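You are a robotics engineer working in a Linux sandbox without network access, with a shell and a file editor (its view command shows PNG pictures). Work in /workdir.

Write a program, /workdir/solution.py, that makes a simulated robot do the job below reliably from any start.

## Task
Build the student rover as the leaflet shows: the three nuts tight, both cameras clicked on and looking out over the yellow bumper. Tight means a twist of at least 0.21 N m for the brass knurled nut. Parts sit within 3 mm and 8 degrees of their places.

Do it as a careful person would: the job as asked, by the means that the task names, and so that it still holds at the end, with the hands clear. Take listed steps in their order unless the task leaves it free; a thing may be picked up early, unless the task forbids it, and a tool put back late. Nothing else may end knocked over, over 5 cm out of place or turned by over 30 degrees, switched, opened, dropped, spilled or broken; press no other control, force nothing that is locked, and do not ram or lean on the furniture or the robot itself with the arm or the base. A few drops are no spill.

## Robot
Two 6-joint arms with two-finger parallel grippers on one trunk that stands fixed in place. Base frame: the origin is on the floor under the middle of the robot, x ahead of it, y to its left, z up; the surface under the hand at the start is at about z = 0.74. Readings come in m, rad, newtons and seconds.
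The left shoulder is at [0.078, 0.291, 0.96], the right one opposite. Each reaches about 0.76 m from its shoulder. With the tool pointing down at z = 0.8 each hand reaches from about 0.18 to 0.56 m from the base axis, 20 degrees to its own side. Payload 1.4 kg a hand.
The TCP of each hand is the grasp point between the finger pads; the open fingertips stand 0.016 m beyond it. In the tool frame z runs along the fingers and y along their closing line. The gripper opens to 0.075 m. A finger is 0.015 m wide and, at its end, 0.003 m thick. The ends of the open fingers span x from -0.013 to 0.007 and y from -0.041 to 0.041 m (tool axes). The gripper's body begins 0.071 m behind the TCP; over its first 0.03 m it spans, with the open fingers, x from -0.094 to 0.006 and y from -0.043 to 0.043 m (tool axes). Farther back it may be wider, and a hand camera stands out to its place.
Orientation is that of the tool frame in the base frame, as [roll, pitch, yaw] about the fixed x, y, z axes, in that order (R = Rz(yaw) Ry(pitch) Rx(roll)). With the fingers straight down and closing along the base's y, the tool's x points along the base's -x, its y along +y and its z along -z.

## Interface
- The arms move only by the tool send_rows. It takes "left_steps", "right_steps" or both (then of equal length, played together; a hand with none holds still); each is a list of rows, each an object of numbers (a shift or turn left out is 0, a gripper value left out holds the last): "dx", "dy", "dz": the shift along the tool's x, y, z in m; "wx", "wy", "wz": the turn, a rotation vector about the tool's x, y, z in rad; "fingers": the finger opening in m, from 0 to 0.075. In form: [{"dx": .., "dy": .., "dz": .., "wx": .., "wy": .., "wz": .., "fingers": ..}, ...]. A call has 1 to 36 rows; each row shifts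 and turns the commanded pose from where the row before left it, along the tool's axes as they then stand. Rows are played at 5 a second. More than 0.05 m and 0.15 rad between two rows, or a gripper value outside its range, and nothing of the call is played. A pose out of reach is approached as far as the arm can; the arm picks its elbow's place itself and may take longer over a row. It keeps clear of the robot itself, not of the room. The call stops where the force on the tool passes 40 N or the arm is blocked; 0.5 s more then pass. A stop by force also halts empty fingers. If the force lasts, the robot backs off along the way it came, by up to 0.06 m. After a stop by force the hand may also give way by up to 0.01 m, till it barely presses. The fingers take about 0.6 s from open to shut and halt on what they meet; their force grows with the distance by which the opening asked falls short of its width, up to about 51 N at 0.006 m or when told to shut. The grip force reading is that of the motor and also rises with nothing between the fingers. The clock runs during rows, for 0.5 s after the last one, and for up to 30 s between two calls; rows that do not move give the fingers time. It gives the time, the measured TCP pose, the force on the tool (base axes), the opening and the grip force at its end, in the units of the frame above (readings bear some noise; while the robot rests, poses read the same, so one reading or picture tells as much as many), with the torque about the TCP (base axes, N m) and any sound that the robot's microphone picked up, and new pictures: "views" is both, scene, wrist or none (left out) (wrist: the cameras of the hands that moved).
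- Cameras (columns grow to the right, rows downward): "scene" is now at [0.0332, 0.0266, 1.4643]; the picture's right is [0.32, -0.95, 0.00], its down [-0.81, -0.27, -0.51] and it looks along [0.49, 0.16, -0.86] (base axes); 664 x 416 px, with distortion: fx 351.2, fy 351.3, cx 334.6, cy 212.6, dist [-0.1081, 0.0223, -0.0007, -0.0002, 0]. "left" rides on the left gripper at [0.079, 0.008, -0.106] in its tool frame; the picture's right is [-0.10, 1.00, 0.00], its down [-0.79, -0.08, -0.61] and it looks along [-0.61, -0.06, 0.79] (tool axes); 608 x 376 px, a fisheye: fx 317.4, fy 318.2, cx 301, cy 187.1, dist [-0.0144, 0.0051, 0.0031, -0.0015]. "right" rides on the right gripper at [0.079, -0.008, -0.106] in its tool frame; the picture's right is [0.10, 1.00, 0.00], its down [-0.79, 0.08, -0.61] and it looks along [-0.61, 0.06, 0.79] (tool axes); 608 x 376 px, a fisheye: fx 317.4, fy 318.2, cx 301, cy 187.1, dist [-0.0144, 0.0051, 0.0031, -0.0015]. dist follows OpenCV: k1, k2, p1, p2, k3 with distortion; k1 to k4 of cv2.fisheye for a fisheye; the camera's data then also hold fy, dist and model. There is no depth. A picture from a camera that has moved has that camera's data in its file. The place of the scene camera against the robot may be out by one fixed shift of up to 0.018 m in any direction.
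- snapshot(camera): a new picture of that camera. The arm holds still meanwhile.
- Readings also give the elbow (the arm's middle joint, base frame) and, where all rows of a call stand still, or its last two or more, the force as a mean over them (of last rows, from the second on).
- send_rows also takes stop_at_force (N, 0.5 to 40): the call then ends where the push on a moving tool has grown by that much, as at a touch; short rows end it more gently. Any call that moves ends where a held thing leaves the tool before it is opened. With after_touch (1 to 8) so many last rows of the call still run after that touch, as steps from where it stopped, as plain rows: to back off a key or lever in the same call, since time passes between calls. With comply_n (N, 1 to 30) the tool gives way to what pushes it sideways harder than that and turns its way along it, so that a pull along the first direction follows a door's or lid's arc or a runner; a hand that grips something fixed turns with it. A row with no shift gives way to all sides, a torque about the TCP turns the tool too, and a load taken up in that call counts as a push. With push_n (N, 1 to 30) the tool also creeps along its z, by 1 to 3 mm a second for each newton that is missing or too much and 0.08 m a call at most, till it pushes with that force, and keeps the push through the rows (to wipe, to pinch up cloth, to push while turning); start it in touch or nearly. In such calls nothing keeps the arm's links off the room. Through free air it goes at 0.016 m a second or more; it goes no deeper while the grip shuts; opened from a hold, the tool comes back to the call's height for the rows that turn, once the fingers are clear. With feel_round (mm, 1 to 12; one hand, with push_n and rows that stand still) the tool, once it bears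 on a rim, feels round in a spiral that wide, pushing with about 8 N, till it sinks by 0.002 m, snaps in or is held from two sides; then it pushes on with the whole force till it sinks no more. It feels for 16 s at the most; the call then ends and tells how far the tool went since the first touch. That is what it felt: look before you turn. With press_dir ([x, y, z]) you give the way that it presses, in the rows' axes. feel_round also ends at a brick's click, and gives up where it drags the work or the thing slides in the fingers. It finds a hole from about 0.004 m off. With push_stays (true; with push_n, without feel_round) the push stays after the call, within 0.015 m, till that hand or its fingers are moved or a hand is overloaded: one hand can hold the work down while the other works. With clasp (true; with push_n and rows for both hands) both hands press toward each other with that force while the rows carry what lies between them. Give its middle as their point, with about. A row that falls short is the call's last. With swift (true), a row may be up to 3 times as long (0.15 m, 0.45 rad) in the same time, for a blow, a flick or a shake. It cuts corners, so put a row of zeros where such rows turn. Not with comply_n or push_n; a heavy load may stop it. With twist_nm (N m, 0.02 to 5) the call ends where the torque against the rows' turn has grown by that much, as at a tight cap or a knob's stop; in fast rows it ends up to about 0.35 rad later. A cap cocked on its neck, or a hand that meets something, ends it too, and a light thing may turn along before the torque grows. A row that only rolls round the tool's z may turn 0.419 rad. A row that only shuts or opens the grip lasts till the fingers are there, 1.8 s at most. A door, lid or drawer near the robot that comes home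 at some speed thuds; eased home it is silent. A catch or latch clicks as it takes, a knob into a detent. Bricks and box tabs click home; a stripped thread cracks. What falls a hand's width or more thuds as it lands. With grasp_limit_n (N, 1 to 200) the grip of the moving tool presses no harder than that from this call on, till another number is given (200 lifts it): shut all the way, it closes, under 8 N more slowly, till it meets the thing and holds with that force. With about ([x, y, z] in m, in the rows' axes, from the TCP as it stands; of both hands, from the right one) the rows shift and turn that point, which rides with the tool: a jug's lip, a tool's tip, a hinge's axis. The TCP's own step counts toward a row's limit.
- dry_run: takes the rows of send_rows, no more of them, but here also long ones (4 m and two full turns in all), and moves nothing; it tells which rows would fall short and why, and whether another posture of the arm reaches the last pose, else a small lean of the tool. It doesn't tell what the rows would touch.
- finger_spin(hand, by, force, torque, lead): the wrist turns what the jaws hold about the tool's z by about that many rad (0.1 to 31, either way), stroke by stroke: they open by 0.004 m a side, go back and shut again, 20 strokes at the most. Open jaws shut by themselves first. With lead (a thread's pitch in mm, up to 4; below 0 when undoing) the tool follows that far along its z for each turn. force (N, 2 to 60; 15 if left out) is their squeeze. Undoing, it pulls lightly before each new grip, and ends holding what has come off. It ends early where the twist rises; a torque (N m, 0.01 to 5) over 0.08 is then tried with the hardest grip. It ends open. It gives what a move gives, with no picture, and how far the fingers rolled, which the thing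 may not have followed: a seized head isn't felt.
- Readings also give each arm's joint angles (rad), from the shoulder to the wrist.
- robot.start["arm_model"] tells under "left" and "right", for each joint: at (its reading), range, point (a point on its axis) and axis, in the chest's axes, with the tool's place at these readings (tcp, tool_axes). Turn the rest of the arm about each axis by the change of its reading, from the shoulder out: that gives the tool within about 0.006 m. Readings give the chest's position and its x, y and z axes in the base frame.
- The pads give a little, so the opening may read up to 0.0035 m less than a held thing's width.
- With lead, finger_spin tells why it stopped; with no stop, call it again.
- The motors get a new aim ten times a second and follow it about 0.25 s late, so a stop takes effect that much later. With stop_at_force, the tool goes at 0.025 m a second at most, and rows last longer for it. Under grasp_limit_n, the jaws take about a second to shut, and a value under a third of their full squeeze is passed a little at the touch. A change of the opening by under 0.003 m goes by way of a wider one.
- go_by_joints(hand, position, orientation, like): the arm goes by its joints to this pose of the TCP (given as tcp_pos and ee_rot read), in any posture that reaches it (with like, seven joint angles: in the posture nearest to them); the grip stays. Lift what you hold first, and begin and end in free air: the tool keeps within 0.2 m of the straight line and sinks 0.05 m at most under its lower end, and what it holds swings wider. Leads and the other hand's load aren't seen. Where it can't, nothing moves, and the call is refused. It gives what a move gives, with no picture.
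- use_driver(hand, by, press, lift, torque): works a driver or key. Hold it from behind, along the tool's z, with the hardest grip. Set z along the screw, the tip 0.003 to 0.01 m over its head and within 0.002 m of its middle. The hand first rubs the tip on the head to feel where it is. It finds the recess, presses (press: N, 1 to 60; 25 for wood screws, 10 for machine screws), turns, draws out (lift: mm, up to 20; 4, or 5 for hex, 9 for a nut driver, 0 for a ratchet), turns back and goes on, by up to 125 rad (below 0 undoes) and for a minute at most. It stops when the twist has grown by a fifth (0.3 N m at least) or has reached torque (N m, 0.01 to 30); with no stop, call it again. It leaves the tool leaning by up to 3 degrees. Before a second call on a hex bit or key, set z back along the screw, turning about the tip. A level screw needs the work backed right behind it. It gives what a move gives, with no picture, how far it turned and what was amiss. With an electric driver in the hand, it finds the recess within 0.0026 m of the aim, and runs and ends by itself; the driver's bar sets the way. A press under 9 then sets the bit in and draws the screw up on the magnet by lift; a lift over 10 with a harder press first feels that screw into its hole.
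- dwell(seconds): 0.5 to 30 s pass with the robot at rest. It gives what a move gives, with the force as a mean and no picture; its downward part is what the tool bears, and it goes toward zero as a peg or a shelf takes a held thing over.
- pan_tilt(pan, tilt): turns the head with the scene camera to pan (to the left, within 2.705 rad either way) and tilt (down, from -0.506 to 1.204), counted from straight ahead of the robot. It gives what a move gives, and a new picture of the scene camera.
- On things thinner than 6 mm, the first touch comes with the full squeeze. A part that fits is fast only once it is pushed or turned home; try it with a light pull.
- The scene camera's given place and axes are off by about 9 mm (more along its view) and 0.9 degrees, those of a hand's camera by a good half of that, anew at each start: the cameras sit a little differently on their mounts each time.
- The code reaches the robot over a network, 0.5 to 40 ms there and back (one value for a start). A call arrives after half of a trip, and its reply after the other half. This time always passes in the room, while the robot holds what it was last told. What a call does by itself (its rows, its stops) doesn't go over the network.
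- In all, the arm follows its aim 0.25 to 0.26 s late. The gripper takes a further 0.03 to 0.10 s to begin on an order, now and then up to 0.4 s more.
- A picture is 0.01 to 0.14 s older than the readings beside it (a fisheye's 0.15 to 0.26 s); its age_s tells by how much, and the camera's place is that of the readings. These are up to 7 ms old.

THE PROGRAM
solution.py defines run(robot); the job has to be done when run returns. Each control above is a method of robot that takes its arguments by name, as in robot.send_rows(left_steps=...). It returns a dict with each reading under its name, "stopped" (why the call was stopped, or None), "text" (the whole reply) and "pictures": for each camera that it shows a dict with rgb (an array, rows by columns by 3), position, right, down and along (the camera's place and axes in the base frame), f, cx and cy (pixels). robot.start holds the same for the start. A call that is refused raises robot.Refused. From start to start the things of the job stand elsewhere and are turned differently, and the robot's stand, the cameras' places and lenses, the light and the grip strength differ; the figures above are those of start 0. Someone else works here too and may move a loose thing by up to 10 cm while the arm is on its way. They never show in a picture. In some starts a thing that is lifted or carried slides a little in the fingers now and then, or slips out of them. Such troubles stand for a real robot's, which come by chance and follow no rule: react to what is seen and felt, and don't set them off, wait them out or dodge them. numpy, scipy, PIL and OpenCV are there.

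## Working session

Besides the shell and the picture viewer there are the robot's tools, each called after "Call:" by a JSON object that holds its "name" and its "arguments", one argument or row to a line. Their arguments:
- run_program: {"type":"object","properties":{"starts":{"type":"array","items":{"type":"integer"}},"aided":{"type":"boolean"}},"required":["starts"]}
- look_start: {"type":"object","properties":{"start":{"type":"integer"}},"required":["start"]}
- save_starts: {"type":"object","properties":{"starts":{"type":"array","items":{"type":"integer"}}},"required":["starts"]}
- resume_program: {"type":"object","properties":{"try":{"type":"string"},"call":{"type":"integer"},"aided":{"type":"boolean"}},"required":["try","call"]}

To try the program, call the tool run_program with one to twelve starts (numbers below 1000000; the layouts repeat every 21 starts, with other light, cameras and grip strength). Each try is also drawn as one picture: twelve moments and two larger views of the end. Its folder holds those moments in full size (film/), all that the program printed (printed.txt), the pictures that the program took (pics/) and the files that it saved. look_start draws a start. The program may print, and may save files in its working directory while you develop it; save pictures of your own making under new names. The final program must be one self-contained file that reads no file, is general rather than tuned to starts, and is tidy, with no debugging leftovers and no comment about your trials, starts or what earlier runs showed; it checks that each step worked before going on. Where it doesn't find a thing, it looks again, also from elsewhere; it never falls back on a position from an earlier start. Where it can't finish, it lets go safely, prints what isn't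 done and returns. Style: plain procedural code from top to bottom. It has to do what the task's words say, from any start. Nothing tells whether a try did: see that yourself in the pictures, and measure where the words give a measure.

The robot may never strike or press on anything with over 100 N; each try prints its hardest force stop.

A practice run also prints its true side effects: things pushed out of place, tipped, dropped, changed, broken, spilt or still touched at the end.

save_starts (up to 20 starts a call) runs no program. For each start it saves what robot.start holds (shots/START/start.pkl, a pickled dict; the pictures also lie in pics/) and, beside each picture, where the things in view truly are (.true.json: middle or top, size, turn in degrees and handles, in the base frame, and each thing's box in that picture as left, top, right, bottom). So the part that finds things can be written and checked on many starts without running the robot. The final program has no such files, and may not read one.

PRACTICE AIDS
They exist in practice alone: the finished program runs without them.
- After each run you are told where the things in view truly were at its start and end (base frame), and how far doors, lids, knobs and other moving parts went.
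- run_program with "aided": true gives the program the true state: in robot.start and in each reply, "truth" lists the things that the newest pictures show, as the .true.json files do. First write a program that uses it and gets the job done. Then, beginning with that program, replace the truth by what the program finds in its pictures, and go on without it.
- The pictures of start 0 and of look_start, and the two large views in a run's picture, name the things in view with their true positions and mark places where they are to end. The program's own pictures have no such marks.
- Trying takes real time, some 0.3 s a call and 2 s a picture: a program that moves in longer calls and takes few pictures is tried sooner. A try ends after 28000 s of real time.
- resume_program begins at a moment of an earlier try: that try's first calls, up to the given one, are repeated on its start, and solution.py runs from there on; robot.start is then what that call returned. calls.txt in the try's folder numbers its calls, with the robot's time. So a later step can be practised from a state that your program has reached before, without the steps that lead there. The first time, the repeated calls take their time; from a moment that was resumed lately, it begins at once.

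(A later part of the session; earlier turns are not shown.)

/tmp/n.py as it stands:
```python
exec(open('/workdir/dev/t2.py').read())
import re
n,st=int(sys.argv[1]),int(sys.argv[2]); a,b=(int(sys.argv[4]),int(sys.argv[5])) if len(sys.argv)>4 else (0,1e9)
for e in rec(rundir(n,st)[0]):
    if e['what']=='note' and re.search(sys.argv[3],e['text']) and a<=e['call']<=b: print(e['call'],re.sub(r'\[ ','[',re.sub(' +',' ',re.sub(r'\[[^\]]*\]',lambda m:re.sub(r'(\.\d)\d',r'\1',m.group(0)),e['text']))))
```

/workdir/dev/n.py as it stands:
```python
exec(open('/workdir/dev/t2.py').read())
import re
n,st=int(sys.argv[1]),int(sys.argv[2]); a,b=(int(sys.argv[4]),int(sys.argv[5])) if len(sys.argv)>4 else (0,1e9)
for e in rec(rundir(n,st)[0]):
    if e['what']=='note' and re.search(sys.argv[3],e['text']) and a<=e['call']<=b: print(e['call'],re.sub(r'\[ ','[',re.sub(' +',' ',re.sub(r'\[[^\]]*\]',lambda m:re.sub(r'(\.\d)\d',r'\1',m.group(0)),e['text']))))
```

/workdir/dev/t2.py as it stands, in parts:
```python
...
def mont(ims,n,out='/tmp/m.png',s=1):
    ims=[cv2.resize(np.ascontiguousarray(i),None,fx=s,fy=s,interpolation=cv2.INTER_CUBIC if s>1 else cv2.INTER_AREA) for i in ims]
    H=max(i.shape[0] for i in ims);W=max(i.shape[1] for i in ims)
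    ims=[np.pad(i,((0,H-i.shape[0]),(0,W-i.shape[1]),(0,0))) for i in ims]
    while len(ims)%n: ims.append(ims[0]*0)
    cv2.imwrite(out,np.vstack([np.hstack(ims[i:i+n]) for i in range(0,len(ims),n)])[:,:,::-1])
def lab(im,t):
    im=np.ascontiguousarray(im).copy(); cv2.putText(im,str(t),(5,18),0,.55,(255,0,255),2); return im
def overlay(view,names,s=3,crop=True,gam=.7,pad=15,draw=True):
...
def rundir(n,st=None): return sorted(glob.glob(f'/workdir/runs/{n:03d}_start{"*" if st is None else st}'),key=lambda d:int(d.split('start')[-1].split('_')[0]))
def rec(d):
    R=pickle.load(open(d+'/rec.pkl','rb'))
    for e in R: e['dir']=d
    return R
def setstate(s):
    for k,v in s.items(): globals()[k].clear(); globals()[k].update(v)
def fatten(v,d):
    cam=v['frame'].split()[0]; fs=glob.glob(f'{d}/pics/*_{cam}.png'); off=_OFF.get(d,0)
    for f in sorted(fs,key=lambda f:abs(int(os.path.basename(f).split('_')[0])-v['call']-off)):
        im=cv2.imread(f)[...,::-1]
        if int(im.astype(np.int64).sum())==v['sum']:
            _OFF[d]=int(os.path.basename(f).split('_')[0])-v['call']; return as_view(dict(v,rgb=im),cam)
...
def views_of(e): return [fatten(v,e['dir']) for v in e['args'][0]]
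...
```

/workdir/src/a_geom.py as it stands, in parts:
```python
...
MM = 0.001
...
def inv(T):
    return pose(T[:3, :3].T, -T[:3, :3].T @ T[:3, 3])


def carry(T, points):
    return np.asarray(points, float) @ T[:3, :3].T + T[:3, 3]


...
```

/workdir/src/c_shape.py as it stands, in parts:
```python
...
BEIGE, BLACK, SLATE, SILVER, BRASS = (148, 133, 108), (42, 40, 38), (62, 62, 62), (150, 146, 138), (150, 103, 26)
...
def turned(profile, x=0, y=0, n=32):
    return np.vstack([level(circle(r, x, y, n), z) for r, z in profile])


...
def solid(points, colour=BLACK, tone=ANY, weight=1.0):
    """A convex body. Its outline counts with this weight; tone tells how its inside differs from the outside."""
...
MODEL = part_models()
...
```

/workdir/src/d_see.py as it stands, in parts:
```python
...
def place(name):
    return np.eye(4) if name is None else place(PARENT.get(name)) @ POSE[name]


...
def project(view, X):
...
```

Call:
{"name": "run_program", "arguments": {
  "starts": [0,1,2,3,4,5,6,7,8,9],
  "aided": true
}}

```text
start 0: the program ran to its end; ended at 390 s after 248 calls; force stops 0; side effects: none; picture: runs/020_start0/film.png
truly, at the start (base frame, m): round drive base middle [0.482, 0.208, 0.826], turned -79.0 degrees; blue battery pack middle [0.465, 0.041, 0.755], turned -93.0 degrees; blue battery pack middle [0.438, -0.038, 0.755], turned -93.0 degrees; short black post middle [0.534, 0.02, 0.774], turned -90.0 degrees; long silver post middle [0.586, 0.02, 0.782], turned -90.0 degrees; short black post middle [0.534, -0.03, 0.774], turned -90.0 degrees; long silver post middle [0.586, -0.03, 0.782], turned -90.0 degrees; short black post middle [0.534, -0.08, 0.774], turned -90.0 degrees; long silver post middle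 [0.586, -0.08, 0.782], turned -90.0 degrees; plywood deck middle [0.345, 0.503, 0.748], turned -95.0 degrees; mini computer middle [0.453, -0.135, 0.754], turned -92.0 degrees; black top deck middle [0.541, 0.499, 0.75], turned -104.0 degrees; mast rod middle [0.534, -0.13, 0.789], turned -90.0 degrees; mast rod middle [0.586, -0.13, 0.789], turned -90.0 degrees; red crossbar middle [0.293, 0.306, 0.751], turned -94.0 degrees; brass knurled nut middle [0.307, 0.05, 0.748], turned -177.0 degrees
truly, at the end (base frame, m): round drive base middle [0.482, 0.208, 0.826], turned -79.0 degrees; blue battery pack middle [0.465, 0.046, 0.755], turned -102.0 degrees; blue battery pack middle [0.443, -0.007, 0.755], turned -137.0 degrees; short black post middle [0.534, 0.02, 0.774], turned -90.0 degrees; long silver post middle [0.586, 0.02, 0.782], turned -90.0 degrees; short black post middle [0.534, -0.03, 0.774], turned -90.0 degrees; long silver post middle [0.586, -0.03, 0.782], turned -90.0 degrees; short black post middle [0.502, 0.021, 0.748], turned -11.0 degrees; long silver post middle [0.586, -0.08, 0.782], turned -90.0 degrees; plywood deck middle [0.345, 0.5, 0.748], turned -96.0 degrees; mini computer middle [0.442, -0.12, 0.754], turned -82.0 degrees; black top deck middle [0.541, 0.499, 0.75], turned -104.0 degrees; mast rod middle [0.48, -0.109, 0.747], turned -3.0 degrees; mast rod middle [0.586, -0.13, 0.789], turned -90.0 degrees; red crossbar middle [0.293, 0.306, 0.751], turned -94.0 degrees; brass knurled nut middle [0.307, 0.05, 0.748], turned -177.0 degrees

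start 1: the program ran to its end; ended at 370 s after 239 calls; force stops 0; side effects: none; picture: runs/020_start1/film.png
truly, at the start (base frame, m): round drive base middle [0.499, 0.238, 0.826], turned -87.0 degrees; blue battery pack middle [0.451, 0.031, 0.755], turned -91.0 degrees; blue battery pack middle [0.542, 0.081, 0.755], turned -78.0 degrees; short black post middle [0.534, 0.02, 0.774], turned -90.0 degrees; long silver post middle [0.586, 0.02, 0.782], turned -90.0 degrees; short black post middle [0.534, -0.03, 0.774], turned -90.0 degrees; long silver post middle [0.586, -0.03, 0.782], turned -90.0 degrees; short black post middle [0.534, -0.08, 0.774], turned -90.0 degrees; long silver post middle [0.586, -0.08, 0.782], turned -90.0 degrees; plywood deck middle [0.351, 0.496, 0.748], turned -88.0 degrees; mini computer middle [0.459, -0.131, 0.754], turned -63.0 degrees; black top deck middle [0.53, 0.476, 0.75], turned -87.0 degrees; mast rod middle [0.534, -0.13, 0.789], turned -90.0 degrees; mast rod middle [0.586, -0.13, 0.789], turned -90.0 degrees; red crossbar middle [0.332, 0.287, 0.751], turned -64.0 degrees; brass knurled nut middle [0.351, 0.065, 0.748], turned -171.0 degrees
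truly, at the end (base frame, m): round drive base middle [0.499, 0.238, 0.826], turned -87.0 degrees; blue battery pack middle [0.412, 0.043, 0.755], turned -91.0 degrees; blue battery pack middle [0.542, 0.081, 0.755], turned -78.0 degrees; short black post middle [0.534, 0.02, 0.774], turned -90.0 degrees; long silver post middle [0.629, 0.072, 0.748], turned -93.0 degrees; short black post middle [0.415, 0.136, 0.748], turned -126.0 degrees; long silver post middle [0.586, -0.03, 0.782], turned -90.0 degrees; short black post middle [0.534, -0.08, 0.774], turned -90.0 degrees; long silver post middle [0.586, -0.08, 0.782], turned -90.0 degrees; plywood deck middle [0.351, 0.496, 0.748], turned -88.0 degrees; mini computer middle [0.459, -0.131, 0.754], turned -63.0 degrees; black top deck middle [0.504, 0.463, 0.75], turned -86.0 degrees; mast rod middle [0.534, -0.13, 0.789], turned -90.0 degrees; mast rod middle [0.586, -0.13, 0.789], turned -90.0 degrees; red crossbar middle [0.332, 0.287, 0.751], turned -64.0 degrees; brass knurled nut middle [0.351, 0.065, 0.748], turned -171.0 degrees

start 2: the program ran to its end; ended at 382 s after 249 calls; force stops 0; side effects: rt webcam on the floor; picture: runs/020_start2/film.png
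truly, at the start (base frame, m): round drive base middle [0.488, 0.23, 0.826], turned -80.0 degrees; blue battery pack middle [0.458, 0.058, 0.755], turned -88.0 degrees; blue battery pack middle [0.457, -0.011, 0.755], turned -82.0 degrees; short black post middle [0.534, 0.02, 0.774], turned -90.0 degrees; long silver post middle [0.586, 0.02, 0.782], turned -90.0 degrees; short black post middle [0.534, -0.03, 0.774], turned -90.0 degrees; long silver post middle [0.586, -0.03, 0.782], turned -90.0 degrees; short black post middle [0.534, -0.08, 0.774], turned -90.0 degrees; long silver post middle [0.586, -0.08, 0.782], turned -90.0 degrees; plywood deck middle [0.367, 0.511, 0.748], turned -94.0 degrees; mini computer middle [0.421, -0.145, 0.754], turned -101.0 degrees; black top deck middle [0.533, 0.494, 0.75], turned -87.0 degrees; mast rod middle [0.534, -0.13, 0.789], turned -90.0 degrees; mast rod middle [0.586, -0.13, 0.789], turned -90.0 degrees; red crossbar middle [0.296, 0.245, 0.751], turned -111.0 degrees; brass knurled nut middle [0.362, 0.032, 0.748], turned 179.0 degrees
truly, at the end (base frame, m): round drive base middle [0.488, 0.23, 0.826], turned -80.0 degrees; blue battery pack middle [0.461, 0.072, 0.755], turned -120.0 degrees; blue battery pack middle [0.457, -0.011, 0.755], turned -82.0 degrees; short black post middle [0.534, 0.02, 0.774], turned -90.0 degrees; long silver post middle [0.586, 0.02, 0.782], turned -90.0 degrees; short black post middle [0.534, -0.03, 0.774], turned -90.0 degrees; long silver post middle [0.586, -0.03, 0.782], turned -90.0 degrees; short black post middle [0.534, -0.08, 0.774], turned -90.0 degrees; long silver post middle [0.696, 0.173, 0.748], turned 12.0 degrees; plywood deck middle [0.362, 0.507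, 0.748], turned -94.0 degrees; mini computer middle [0.421, -0.145, 0.754], turned -101.0 degrees; black top deck middle [0.533, 0.494, 0.75], turned -87.0 degrees; mast rod middle [0.53, -0.146, 0.76], turned -150.0 degrees; mast rod middle [0.586, -0.13, 0.789], turned -91.0 degrees; red crossbar middle [0.296, 0.245, 0.751], turned -111.0 degrees; brass knurled nut middle [0.358, 0.038, 0.748], turned -179.0 degrees

start 3: the program ran to its end; ended at 398 s after 248 calls; force stops 0; side effects: none; picture: runs/020_start3/film.png
truly, at the start (base frame, m): round drive base middle [0.483, 0.229, 0.826], turned -98.0 degrees; blue battery pack middle [0.462, 0.056, 0.755], turned -105.0 degrees; blue battery pack middle [0.441, -0.004, 0.755], turned -91.0 degrees; short black post middle [0.534, 0.02, 0.774], turned -90.0 degrees; long silver post middle [0.586, 0.02, 0.782], turned -90.0 degrees; short black post middle [0.534, -0.03, 0.774], turned -90.0 degrees; long silver post middle [0.586, -0.03, 0.782], turned -90.0 degrees; short black post middle [0.534, -0.08, 0.774], turned -90.0 degrees; long silver post middle [0.586, -0.08, 0.782], turned -90.0 degrees; plywood deck middle [0.354, 0.489, 0.748], turned -88.0 degrees; mini computer middle [0.462, -0.101, 0.754], turned -84.0 degrees; black top deck middle [0.539, 0.475, 0.75], turned -90.0 degrees; mast rod middle [0.534, -0.13, 0.789], turned -90.0 degrees; mast rod middle [0.586, -0.13, 0.789], turned -90.0 degrees; red crossbar middle [0.299, 0.262, 0.751], turned -70.0 degrees; brass knurled nut middle [0.383, 0.068, 0.748], turned 159.0 degrees
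truly, at the end (base frame, m): round drive base middle [0.483, 0.229, 0.826], turned -98.0 degrees; blue battery pack middle [0.462, 0.056, 0.755], turned -105.0 degrees; blue battery pack middle [0.437, 0.012, 0.755], turned -72.0 degrees; short black post middle [0.534, 0.02, 0.774], turned -90.0 degrees; long silver post middle [0.586, 0.02, 0.782], turned -90.0 degrees; short black post middle [0.544, 0.038, 0.774], turned -80.0 degrees; long silver post middle [0.586, -0.03, 0.782], turned -90.0 degrees; short black post middle [0.534, -0.08, 0.774], turned -90.0 degrees; long silver post middle [0.586, -0.08, 0.782], turned -90.0 degrees; plywood deck middle [0.354, 0.489, 0.748], turned -88.0 degrees; mini computer middle [0.446, -0.061, 0.754], turned -90.0 degrees; black top deck middle [0.539, 0.475, 0.75], turned -90.0 degrees; mast rod middle [0.553, -0.088, 0.761], turned -39.0 degrees; mast rod middle [0.586, -0.13, 0.789], turned -90.0 degrees; red crossbar middle [0.299, 0.262, 0.751], turned -70.0 degrees; brass knurled nut middle [0.381, 0.072, 0.748], turned 160.0 degrees

start 4: the program ran to its end; ended at 358 s after 238 calls; force stops 0; side effects: none; picture: runs/020_start4/film.png
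truly, at the start (base frame, m): round drive base middle [0.485, 0.219, 0.826], turned -97.0 degrees; blue battery pack middle [0.462, 0.04, 0.755], turned -97.0 degrees; blue battery pack middle [0.433, -0.018, 0.755], turned -91.0 degrees; short black post middle [0.534, 0.02, 0.774], turned -90.0 degrees; long silver post middle [0.586, 0.02, 0.782], turned -90.0 degrees; short black post middle [0.534, -0.03, 0.774], turned -90.0 degrees; long silver post middle [0.586, -0.03, 0.782], turned -90.0 degrees; short black post middle [0.534, -0.08, 0.774], turned -90.0 degrees; long silver post middle [0.586, -0.08, 0.782], turned -90.0 degrees; plywood deck middle [0.339, 0.501, 0.748], turned -93.0 degrees; mini computer middle [0.454, -0.101, 0.754], turned -84.0 degrees; black top deck middle [0.538, 0.455, 0.75], turned -88.0 degrees; mast rod middle [0.534, -0.13, 0.789], turned -90.0 degrees; mast rod middle [0.586, -0.13, 0.789], turned -90.0 degrees; red crossbar middle [0.306, 0.251, 0.751], turned -79.0 degrees; brass knurled nut middle [0.353, 0.043, 0.748], turned 166.0 degrees
truly, at the end (base frame, m): round drive base middle [0.485, 0.219, 0.826], turned -97.0 degrees; blue battery pack middle [0.462, 0.041, 0.755], turned -96.0 degrees; blue battery pack middle [0.433, -0.018, 0.755], turned -91.0 degrees; short black post middle [0.534, 0.02, 0.774], turned -90.0 degrees; long silver post middle [0.586, 0.02, 0.782], turned -90.0 degrees; short black post middle [0.534, -0.03, 0.774], turned -91.0 degrees; long silver post middle [0.586, -0.03, 0.782], turned -90.0 degrees; short black post middle [0.534, -0.081, 0.774], turned -90.0 degrees; long silver post middle [0.489, -0.009, 0.748], turned 34.0 degrees; plywood deck middle [0.337, 0.499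, 0.748], turned -94.0 degrees; mini computer middle [0.454, -0.101, 0.754], turned -84.0 degrees; black top deck middle [0.525, 0.449, 0.75], turned -87.0 degrees; mast rod middle [0.505, -0.048, 0.757], turned 45.0 degrees; mast rod middle [0.586, -0.13, 0.789], turned -90.0 degrees; red crossbar middle [0.306, 0.251, 0.751], turned -79.0 degrees; brass knurled nut middle [0.353, 0.043, 0.748], turned 166.0 degrees

start 5: the program ran to its end; ended at 399 s after 254 calls; force stops 0; side effects: none; picture: runs/020_start5/film.png
truly, at the start (base frame, m): round drive base middle [0.479, 0.215, 0.826], turned -73.0 degrees; blue battery pack middle [0.434, 0.045, 0.755], turned -89.0 degrees; blue battery pack middle [0.452, -0.027, 0.755], turned -97.0 degrees; short black post middle [0.534, 0.02, 0.774], turned -90.0 degrees; long silver post middle [0.586, 0.02, 0.782], turned -90.0 degrees; short black post middle [0.534, -0.03, 0.774], turned -90.0 degrees; long silver post middle [0.586, -0.03, 0.782], turned -90.0 degrees; short black post middle [0.534, -0.08, 0.774], turned -90.0 degrees; long silver post middle [0.586, -0.08, 0.782], turned -90.0 degrees; plywood deck middle [0.335, 0.472, 0.748], turned -91.0 degrees; mini computer middle [0.469, -0.119, 0.754], turned -93.0 degrees; black top deck middle [0.532, 0.483, 0.75], turned -90.0 degrees; mast rod middle [0.534, -0.13, 0.789], turned -90.0 degrees; mast rod middle [0.586, -0.13, 0.789], turned -90.0 degrees; red crossbar middle [0.306, 0.224, 0.751], turned -92.0 degrees; brass knurled nut middle [0.356, 0.044, 0.748], turned -145.0 degrees
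truly, at the end (base frame, m): round drive base middle [0.479, 0.215, 0.826], turned -73.0 degrees; blue battery pack middle [0.434, 0.045, 0.755], turned -89.0 degrees; blue battery pack middle [0.452, -0.027, 0.755], turned -97.0 degrees; short black post middle [0.534, 0.02, 0.774], turned -90.0 degrees; long silver post middle [0.586, 0.02, 0.782], turned -90.0 degrees; short black post middle [0.493, -0.007, 0.748], turned -152.0 degrees; long silver post middle [0.586, -0.03, 0.782], turned -90.0 degrees; short black post middle [0.534, -0.08, 0.774], turned -90.0 degrees; long silver post middle [0.569, 0.013, 0.782], turned -95.0 degrees; plywood deck middle [0.332, 0.471, 0.748], turned -91.0 degrees; mini computer middle [0.469, -0.119, 0.754], turned -93.0 degrees; black top deck middle [0.532, 0.483, 0.75], turned -90.0 degrees; mast rod middle [0.534, -0.13, 0.789], turned -90.0 degrees; mast rod middle [0.586, -0.13, 0.789], turned -90.0 degrees; red crossbar middle [0.365, 0.146, 0.751], turned -54.0 degrees; brass knurled nut middle [0.356, 0.044, 0.748], turned -145.0 degrees

start 6: the program ran to its end; ended at 401 s after 251 calls; force stops 0; side effects: none; picture: runs/020_start6/film.png
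truly, at the start (base frame, m): round drive base middle [0.476, 0.236, 0.826], turned -91.0 degrees; blue battery pack middle [0.515, 0.091, 0.755], turned -89.0 degrees; blue battery pack middle [0.435, 0.034, 0.755], turned -80.0 degrees; short black post middle [0.534, 0.02, 0.774], turned -90.0 degrees; long silver post middle [0.586, 0.02, 0.782], turned -90.0 degrees; short black post middle [0.534, -0.03, 0.774], turned -90.0 degrees; long silver post middle [0.586, -0.03, 0.782], turned -90.0 degrees; short black post middle [0.534, -0.08, 0.774], turned -90.0 degrees; long silver post middle [0.586, -0.08, 0.782], turned -90.0 degrees; plywood deck middle [0.35, 0.472, 0.748], turned -95.0 degrees; mini computer middle [0.455, -0.118, 0.754], turned -80.0 degrees; black top deck middle [0.536, 0.475, 0.75], turned -81.0 degrees; mast rod middle [0.534, -0.13, 0.789], turned -90.0 degrees; mast rod middle [0.586, -0.13, 0.789], turned -90.0 degrees; red crossbar middle [0.298, 0.26, 0.751], turned -87.0 degrees; brass knurled nut middle [0.343, 0.061, 0.748], turned 163.0 degrees
truly, at the end (base frame, m): round drive base middle [0.476, 0.236, 0.826], turned -91.0 degrees; blue battery pack middle [0.515, 0.091, 0.755], turned -89.0 degrees; blue battery pack middle [0.402, 0.065, 0.755], turned -78.0 degrees; short black post middle [0.483, 0.027, 0.748], turned -84.0 degrees; long silver post middle [0.586, 0.02, 0.782], turned -90.0 degrees; short black post middle [0.534, -0.03, 0.774], turned -90.0 degrees; long silver post middle [0.56, -0.005, 0.762], turned -116.0 degrees; short black post middle [0.534, -0.08, 0.774], turned -90.0 degrees; long silver post middle [0.586, -0.08, 0.782], turned -90.0 degrees; plywood deck middle [0.35, 0.472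, 0.748], turned -95.0 degrees; mini computer middle [0.465, -0.101, 0.754], turned -111.0 degrees; black top deck middle [0.536, 0.475, 0.75], turned -81.0 degrees; mast rod middle [0.534, -0.13, 0.789], turned -90.0 degrees; mast rod middle [0.586, -0.13, 0.789], turned -90.0 degrees; red crossbar middle [0.298, 0.26, 0.751], turned -87.0 degrees; brass knurled nut middle [0.343, 0.061, 0.748], turned 163.0 degrees

start 7: the program ran to its end; ended at 415 s after 251 calls; force stops 0; side effects: none; picture: runs/020_start7/film.png
truly, at the start (base frame, m): round drive base middle [0.461, 0.235, 0.826], turned -85.0 degrees; blue battery pack middle [0.432, 0.068, 0.755], turned -96.0 degrees; blue battery pack middle [0.456, -0.027, 0.755], turned -104.0 degrees; short black post middle [0.534, 0.02, 0.774], turned -90.0 degrees; long silver post middle [0.586, 0.02, 0.782], turned -90.0 degrees; short black post middle [0.534, -0.03, 0.774], turned -90.0 degrees; long silver post middle [0.586, -0.03, 0.782], turned -90.0 degrees; short black post middle [0.534, -0.08, 0.774], turned -90.0 degrees; long silver post middle [0.586, -0.08, 0.782], turned -90.0 degrees; plywood deck middle [0.363, 0.497, 0.748], turned -84.0 degrees; mini computer middle [0.467, -0.135, 0.754], turned -95.0 degrees; black top deck middle [0.546, 0.476, 0.75], turned -79.0 degrees; mast rod middle [0.534, -0.13, 0.789], turned -90.0 degrees; mast rod middle [0.586, -0.13, 0.789], turned -90.0 degrees; red crossbar middle [0.297, 0.291, 0.751], turned -107.0 degrees; brass knurled nut middle [0.339, 0.069, 0.748], turned 161.0 degrees
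truly, at the end (base frame, m): round drive base middle [0.461, 0.235, 0.826], turned -85.0 degrees; blue battery pack middle [0.432, 0.068, 0.755], turned -96.0 degrees; blue battery pack middle [0.456, -0.027, 0.755], turned -104.0 degrees; short black post middle [0.542, 0.077, 0.748], turned -126.0 degrees; long silver post middle [0.586, 0.02, 0.782], turned -90.0 degrees; short black post middle [0.534, -0.03, 0.774], turned -90.0 degrees; long silver post middle [0.586, -0.03, 0.782], turned -89.0 degrees; short black post middle [0.534, -0.08, 0.774], turned -90.0 degrees; long silver post middle [0.586, -0.08, 0.782], turned -90.0 degrees; plywood deck middle [0.363, 0.497, 0.748], turned -84.0 degrees; mini computer middle [0.467, -0.135, 0.754], turned -95.0 degrees; black top deck middle [0.546, 0.476, 0.75], turned -79.0 degrees; mast rod middle [0.563, -0.036, 0.761], turned 41.0 degrees; mast rod middle [0.586, -0.13, 0.789], turned -90.0 degrees; red crossbar middle [0.297, 0.291, 0.751], turned -107.0 degrees; brass knurled nut middle [0.333, 0.077, 0.748], turned 161.0 degrees

start 8: the program ran to its end; ended at 404 s after 251 calls; force stops 0; side effects: none; picture: runs/020_start8/film.png
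truly, at the start (base frame, m): round drive base middle [0.494, 0.189, 0.826], turned -90.0 degrees; blue battery pack middle [0.45, 0.045, 0.755], turned -90.0 degrees; blue battery pack middle [0.459, -0.026, 0.755], turned -104.0 degrees; short black post middle [0.534, 0.02, 0.774], turned -90.0 degrees; long silver post middle [0.586, 0.02, 0.782], turned -90.0 degrees; short black post middle [0.534, -0.03, 0.774], turned -90.0 degrees; long silver post middle [0.586, -0.03, 0.782], turned -90.0 degrees; short black post middle [0.534, -0.08, 0.774], turned -90.0 degrees; long silver post middle [0.586, -0.08, 0.782], turned -90.0 degrees; plywood deck middle [0.355, 0.476, 0.748], turned -83.0 degrees; mini computer middle [0.452, -0.153, 0.754], turned -90.0 degrees; black top deck middle [0.527, 0.473, 0.75], turned -88.0 degrees; mast rod middle [0.534, -0.13, 0.789], turned -90.0 degrees; mast rod middle [0.586, -0.13, 0.789], turned -90.0 degrees; red crossbar middle [0.318, 0.278, 0.751], turned -65.0 degrees; brass knurled nut middle [0.297, 0.059, 0.748], turned 163.0 degrees
truly, at the end (base frame, m): round drive base middle [0.494, 0.189, 0.826], turned -90.0 degrees; blue battery pack middle [0.449, 0.045, 0.755], turned -90.0 degrees; blue battery pack middle [0.459, -0.027, 0.755], turned -104.0 degrees; short black post middle [0.534, 0.02, 0.774], turned -80.0 degrees; long silver post middle [0.572, 0.085, 0.748], turned 173.0 degrees; short black post middle [0.446, 0.02, 0.76], turned -146.0 degrees; long silver post middle [0.586, -0.03, 0.782], turned -90.0 degrees; short black post middle [0.534, -0.08, 0.774], turned -90.0 degrees; long silver post middle [0.586, -0.08, 0.782], turned -90.0 degrees; plywood deck middle [0.355, 0.476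, 0.748], turned -83.0 degrees; mini computer middle [0.448, -0.126, 0.754], turned -82.0 degrees; black top deck middle [0.527, 0.473, 0.75], turned -88.0 degrees; mast rod middle [0.534, -0.13, 0.789], turned -90.0 degrees; mast rod middle [0.586, -0.13, 0.789], turned -90.0 degrees; red crossbar middle [0.31, 0.28, 0.75], turned -108.0 degrees; brass knurled nut middle [0.297, 0.059, 0.748], turned 163.0 degrees

start 9: the program ran to its end; ended at 367 s after 240 calls; force stops 0; side effects: none; picture: runs/020_start9/film.png
truly, at the start (base frame, m): round drive base middle [0.508, 0.216, 0.826], turned -72.0 degrees; blue battery pack middle [0.438, 0.037, 0.755], turned -96.0 degrees; blue battery pack middle [0.449, -0.021, 0.755], turned -97.0 degrees; short black post middle [0.534, 0.02, 0.774], turned -90.0 degrees; long silver post middle [0.586, 0.02, 0.782], turned -90.0 degrees; short black post middle [0.534, -0.03, 0.774], turned -90.0 degrees; long silver post middle [0.586, -0.03, 0.782], turned -90.0 degrees; short black post middle [0.534, -0.08, 0.774], turned -90.0 degrees; long silver post middle [0.586, -0.08, 0.782], turned -90.0 degrees; plywood deck middle [0.356, 0.523, 0.748], turned -86.0 degrees; mini computer middle [0.428, -0.146, 0.754], turned -100.0 degrees; black top deck middle [0.541, 0.485, 0.75], turned -95.0 degrees; mast rod middle [0.534, -0.13, 0.789], turned -90.0 degrees; mast rod middle [0.586, -0.13, 0.789], turned -90.0 degrees; red crossbar middle [0.314, 0.299, 0.751], turned -104.0 degrees; brass knurled nut middle [0.316, 0.074, 0.748], turned 175.0 degrees
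truly, at the end (base frame, m): round drive base middle [0.508, 0.216, 0.826], turned -72.0 degrees; blue battery pack middle [0.438, 0.037, 0.755], turned -96.0 degrees; blue battery pack middle [0.449, -0.021, 0.755], turned -97.0 degrees; short black post middle [0.534, 0.02, 0.774], turned -90.0 degrees; long silver post middle [0.586, 0.02, 0.782], turned -90.0 degrees; short black post middle [0.534, -0.03, 0.774], turned -90.0 degrees; long silver post middle [0.586, -0.031, 0.782], turned -91.0 degrees; short black post middle [0.534, -0.08, 0.774], turned -90.0 degrees; long silver post middle [0.541, -0.057, 0.762], turned -108.0 degrees; plywood deck middle [0.356, 0.523, 0.748], turned -86.0 degrees; mini computer middle [0.42, -0.134, 0.754], turned -97.0 degrees; black top deck middle [0.541, 0.485, 0.75], turned -95.0 degrees; mast rod middle [0.629, -0.013, 0.754], turned -152.0 degrees; mast rod middle [0.586, -0.13, 0.789], turned -90.0 degrees; red crossbar middle [0.314, 0.299, 0.751], turned -104.0 degrees; brass knurled nut middle [0.316, 0.074, 0.748], turned 175.0 degrees
```

```bash
cd /workdir; cat > /tmp/a.py <<'E'
exec(open('/workdir/dev/t2.py').read())
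ims=[];sc=[]
for d in rundir(20):
    R=rec(d); V=[e for e in R if e['what']=='dropview']
    print(d[-1],[ (e['text'].split('[')[0][5:-1],round(float(e['text'].split('[')[1].strip(' ]').split()[2])-740)) for e in R if e['what']=='note' and e['text'].startswith('DROP')],[e['text'][:70] for e in R if e['what']=='note' and ('TROUB' in e['text'] or 'CRASH' in e['text']) and 'purpose' not in e['text']])
    v=fatten(V[-1]['view'],d); ims.append(lab((255*(v['rgb'][::-1,::-1]/255.)**.8).astype(np.uint8)[110:376,150:460],d[-1]))
    v=fatten([e for e in V if 'scene' in e['view']['frame']][-1]['view'],d); sc.append(lab(v['rgb'][110:340,150:530],d[-1]))
mont(ims,5); mont(sc,4,'/tmp/m2.png')
E
python3 /tmp/a.py | sed "s/[(),']//g"
```

```text
0 [plywood deck 154 computer 112 white camera 24 nut#1 172 mast#0 48 short post#2 124] []
1 [nut#1 89 battery#0 148 black camera 90 top deck 174 long post#0 129 short post#1 125] []
2 [plywood deck 118 battery#0 22 nut#0 122 white camera 136 mast#0 67 long post#2 140] []
3 [computer 195 nut#1 132 nut#0 91 battery#0 116 mast#0 37 short post#1 154] []
4 [white camera 102 nut#0 134 top deck 78 plywood deck 96 long post#2 110 mast#0 90] []
5 [white camera 67 plywood deck 188 nut#1 125 crossbar 132 long post#2 132 short post#1 109] []
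6 [nut#0 88 computer 69 white camera 28 battery#0 181 short post#0 57 long post#1 90] []
7 [black camera 124 nut#0 153 nut#1 172 white camera 130 mast#0 129 short post#0 127] []
8 [crossbar 111 black camera 169 nut#0 47 computer 72 long post#0 136 short post#1 111] []
9 [white camera 146 computer 32 nut#1 86 mast#0 112 long post#2 52] [TROUBLE black camera the black camera is not where it was]
```

View /tmp/m.png

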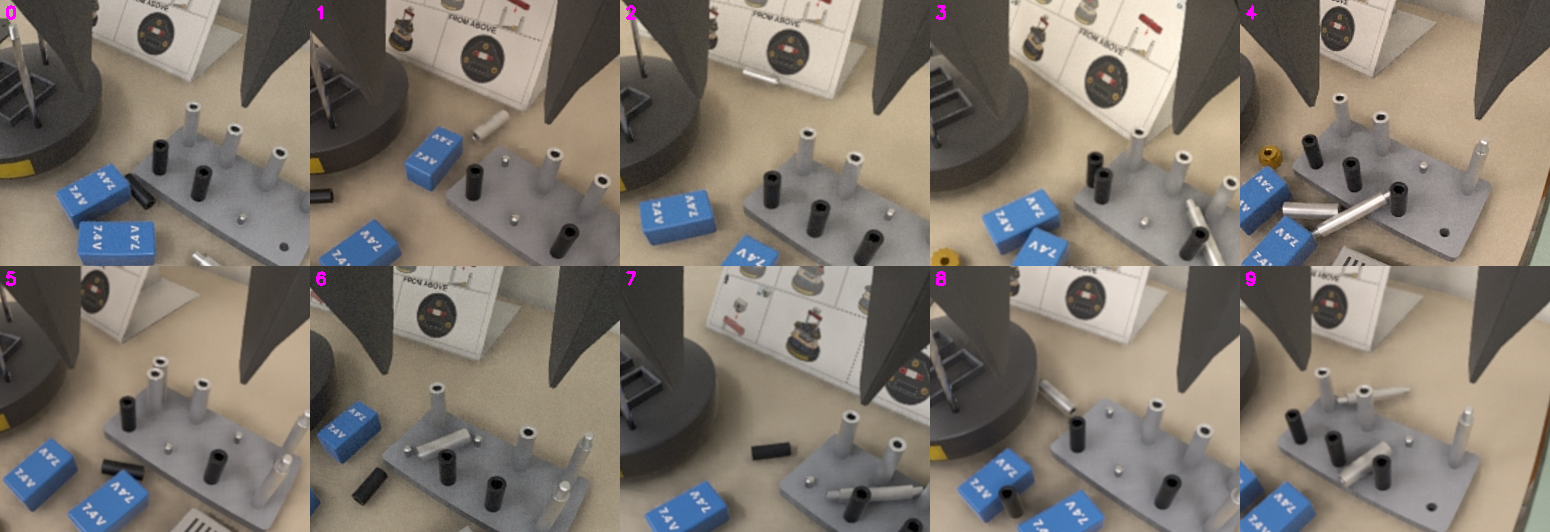

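View /tmp/m2.png

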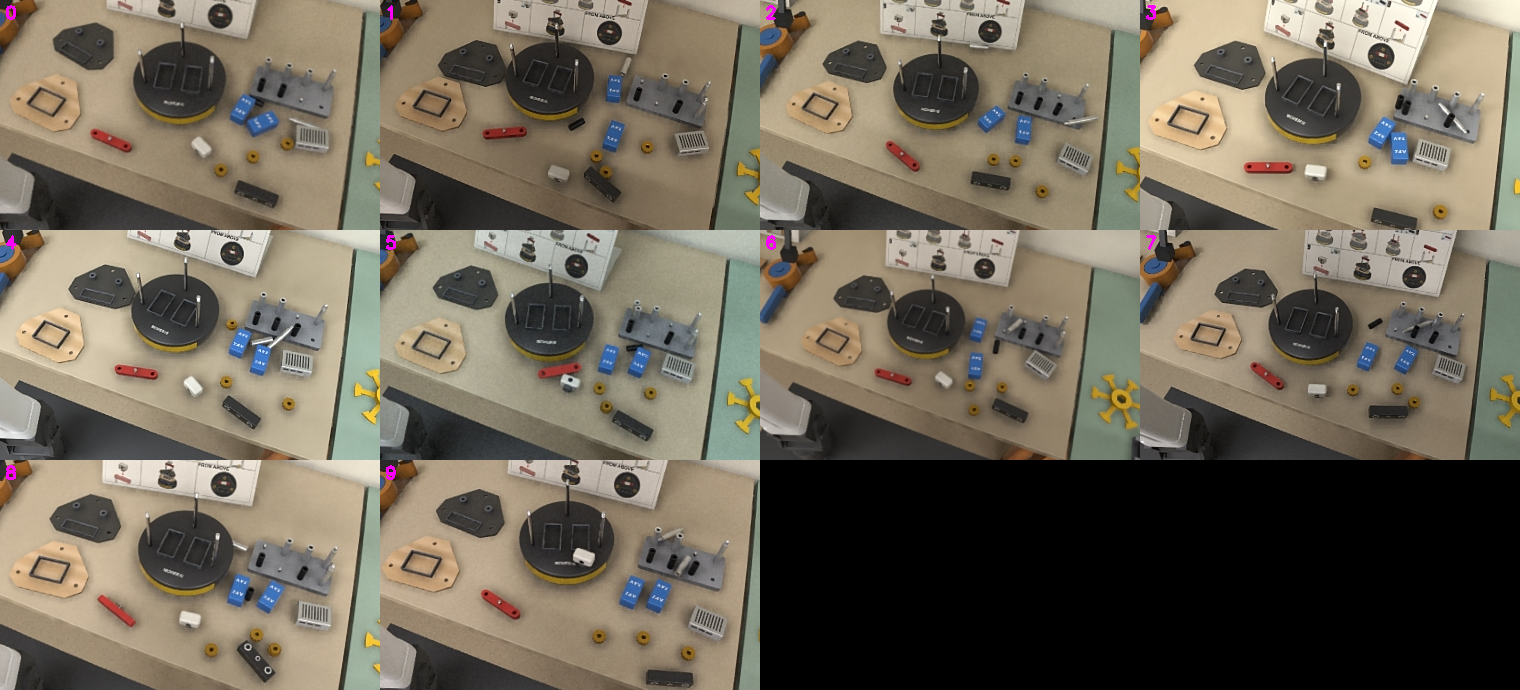

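```bash
cd /workdir && cat > /tmp/a.py <<'E'
exec(open('/workdir/dev/t2.py').read())
MODEL['rack']=MODEL['rack'][:1]+[solid(turned([(3.4,14),(3.4,22),(2,24)],x,y,12),SILVER) for x in(-26,26) for y in (75,25,-25)]
ims=[]
for d in [rundir(20)[i] for i in (1,8,7)]:
    e=[e for e in rec(d) if e['what']=='dropview'][-1]; setstate(e['state']); v=fatten(e['view'],d)
    p={'1':(-26,25),'8':(-26,25),'7':(-26,75)}[d[-1]]
    ims.append(overlay(v,['rack'],7,carry(place('rack'),np.array([*p,19])*MM),pad=22))
# battery top rectified
for d in [rundir(20)[i] for i in (2,3)]:
    R=rec(d); e=[e for e in R if e['what']=='measure' and len(e['args'])>2 and 'battery#0' in e['args'][2]][0]
    e=[x for x in R if x['what']=='measure' and x['call']<e['call']][-1]; setstate(e['after']); v=views_of(e)[0]
    g=np.mgrid[35:-35:-.2,20:-20:-.2].transpose(1,2,0); X=np.concatenate([g,np.full(g.shape[:2]+(1,),30)],2)*MM
    ims.append(cv2.remap(v['rgb'].copy(),np.float32(project(v,carry(inv(place(v['frame']))@place('battery#0'),X))),None,cv2.INTER_CUBIC))
mont(ims,5)
E
python3 /tmp/a.py
```

```text
(no output)
```

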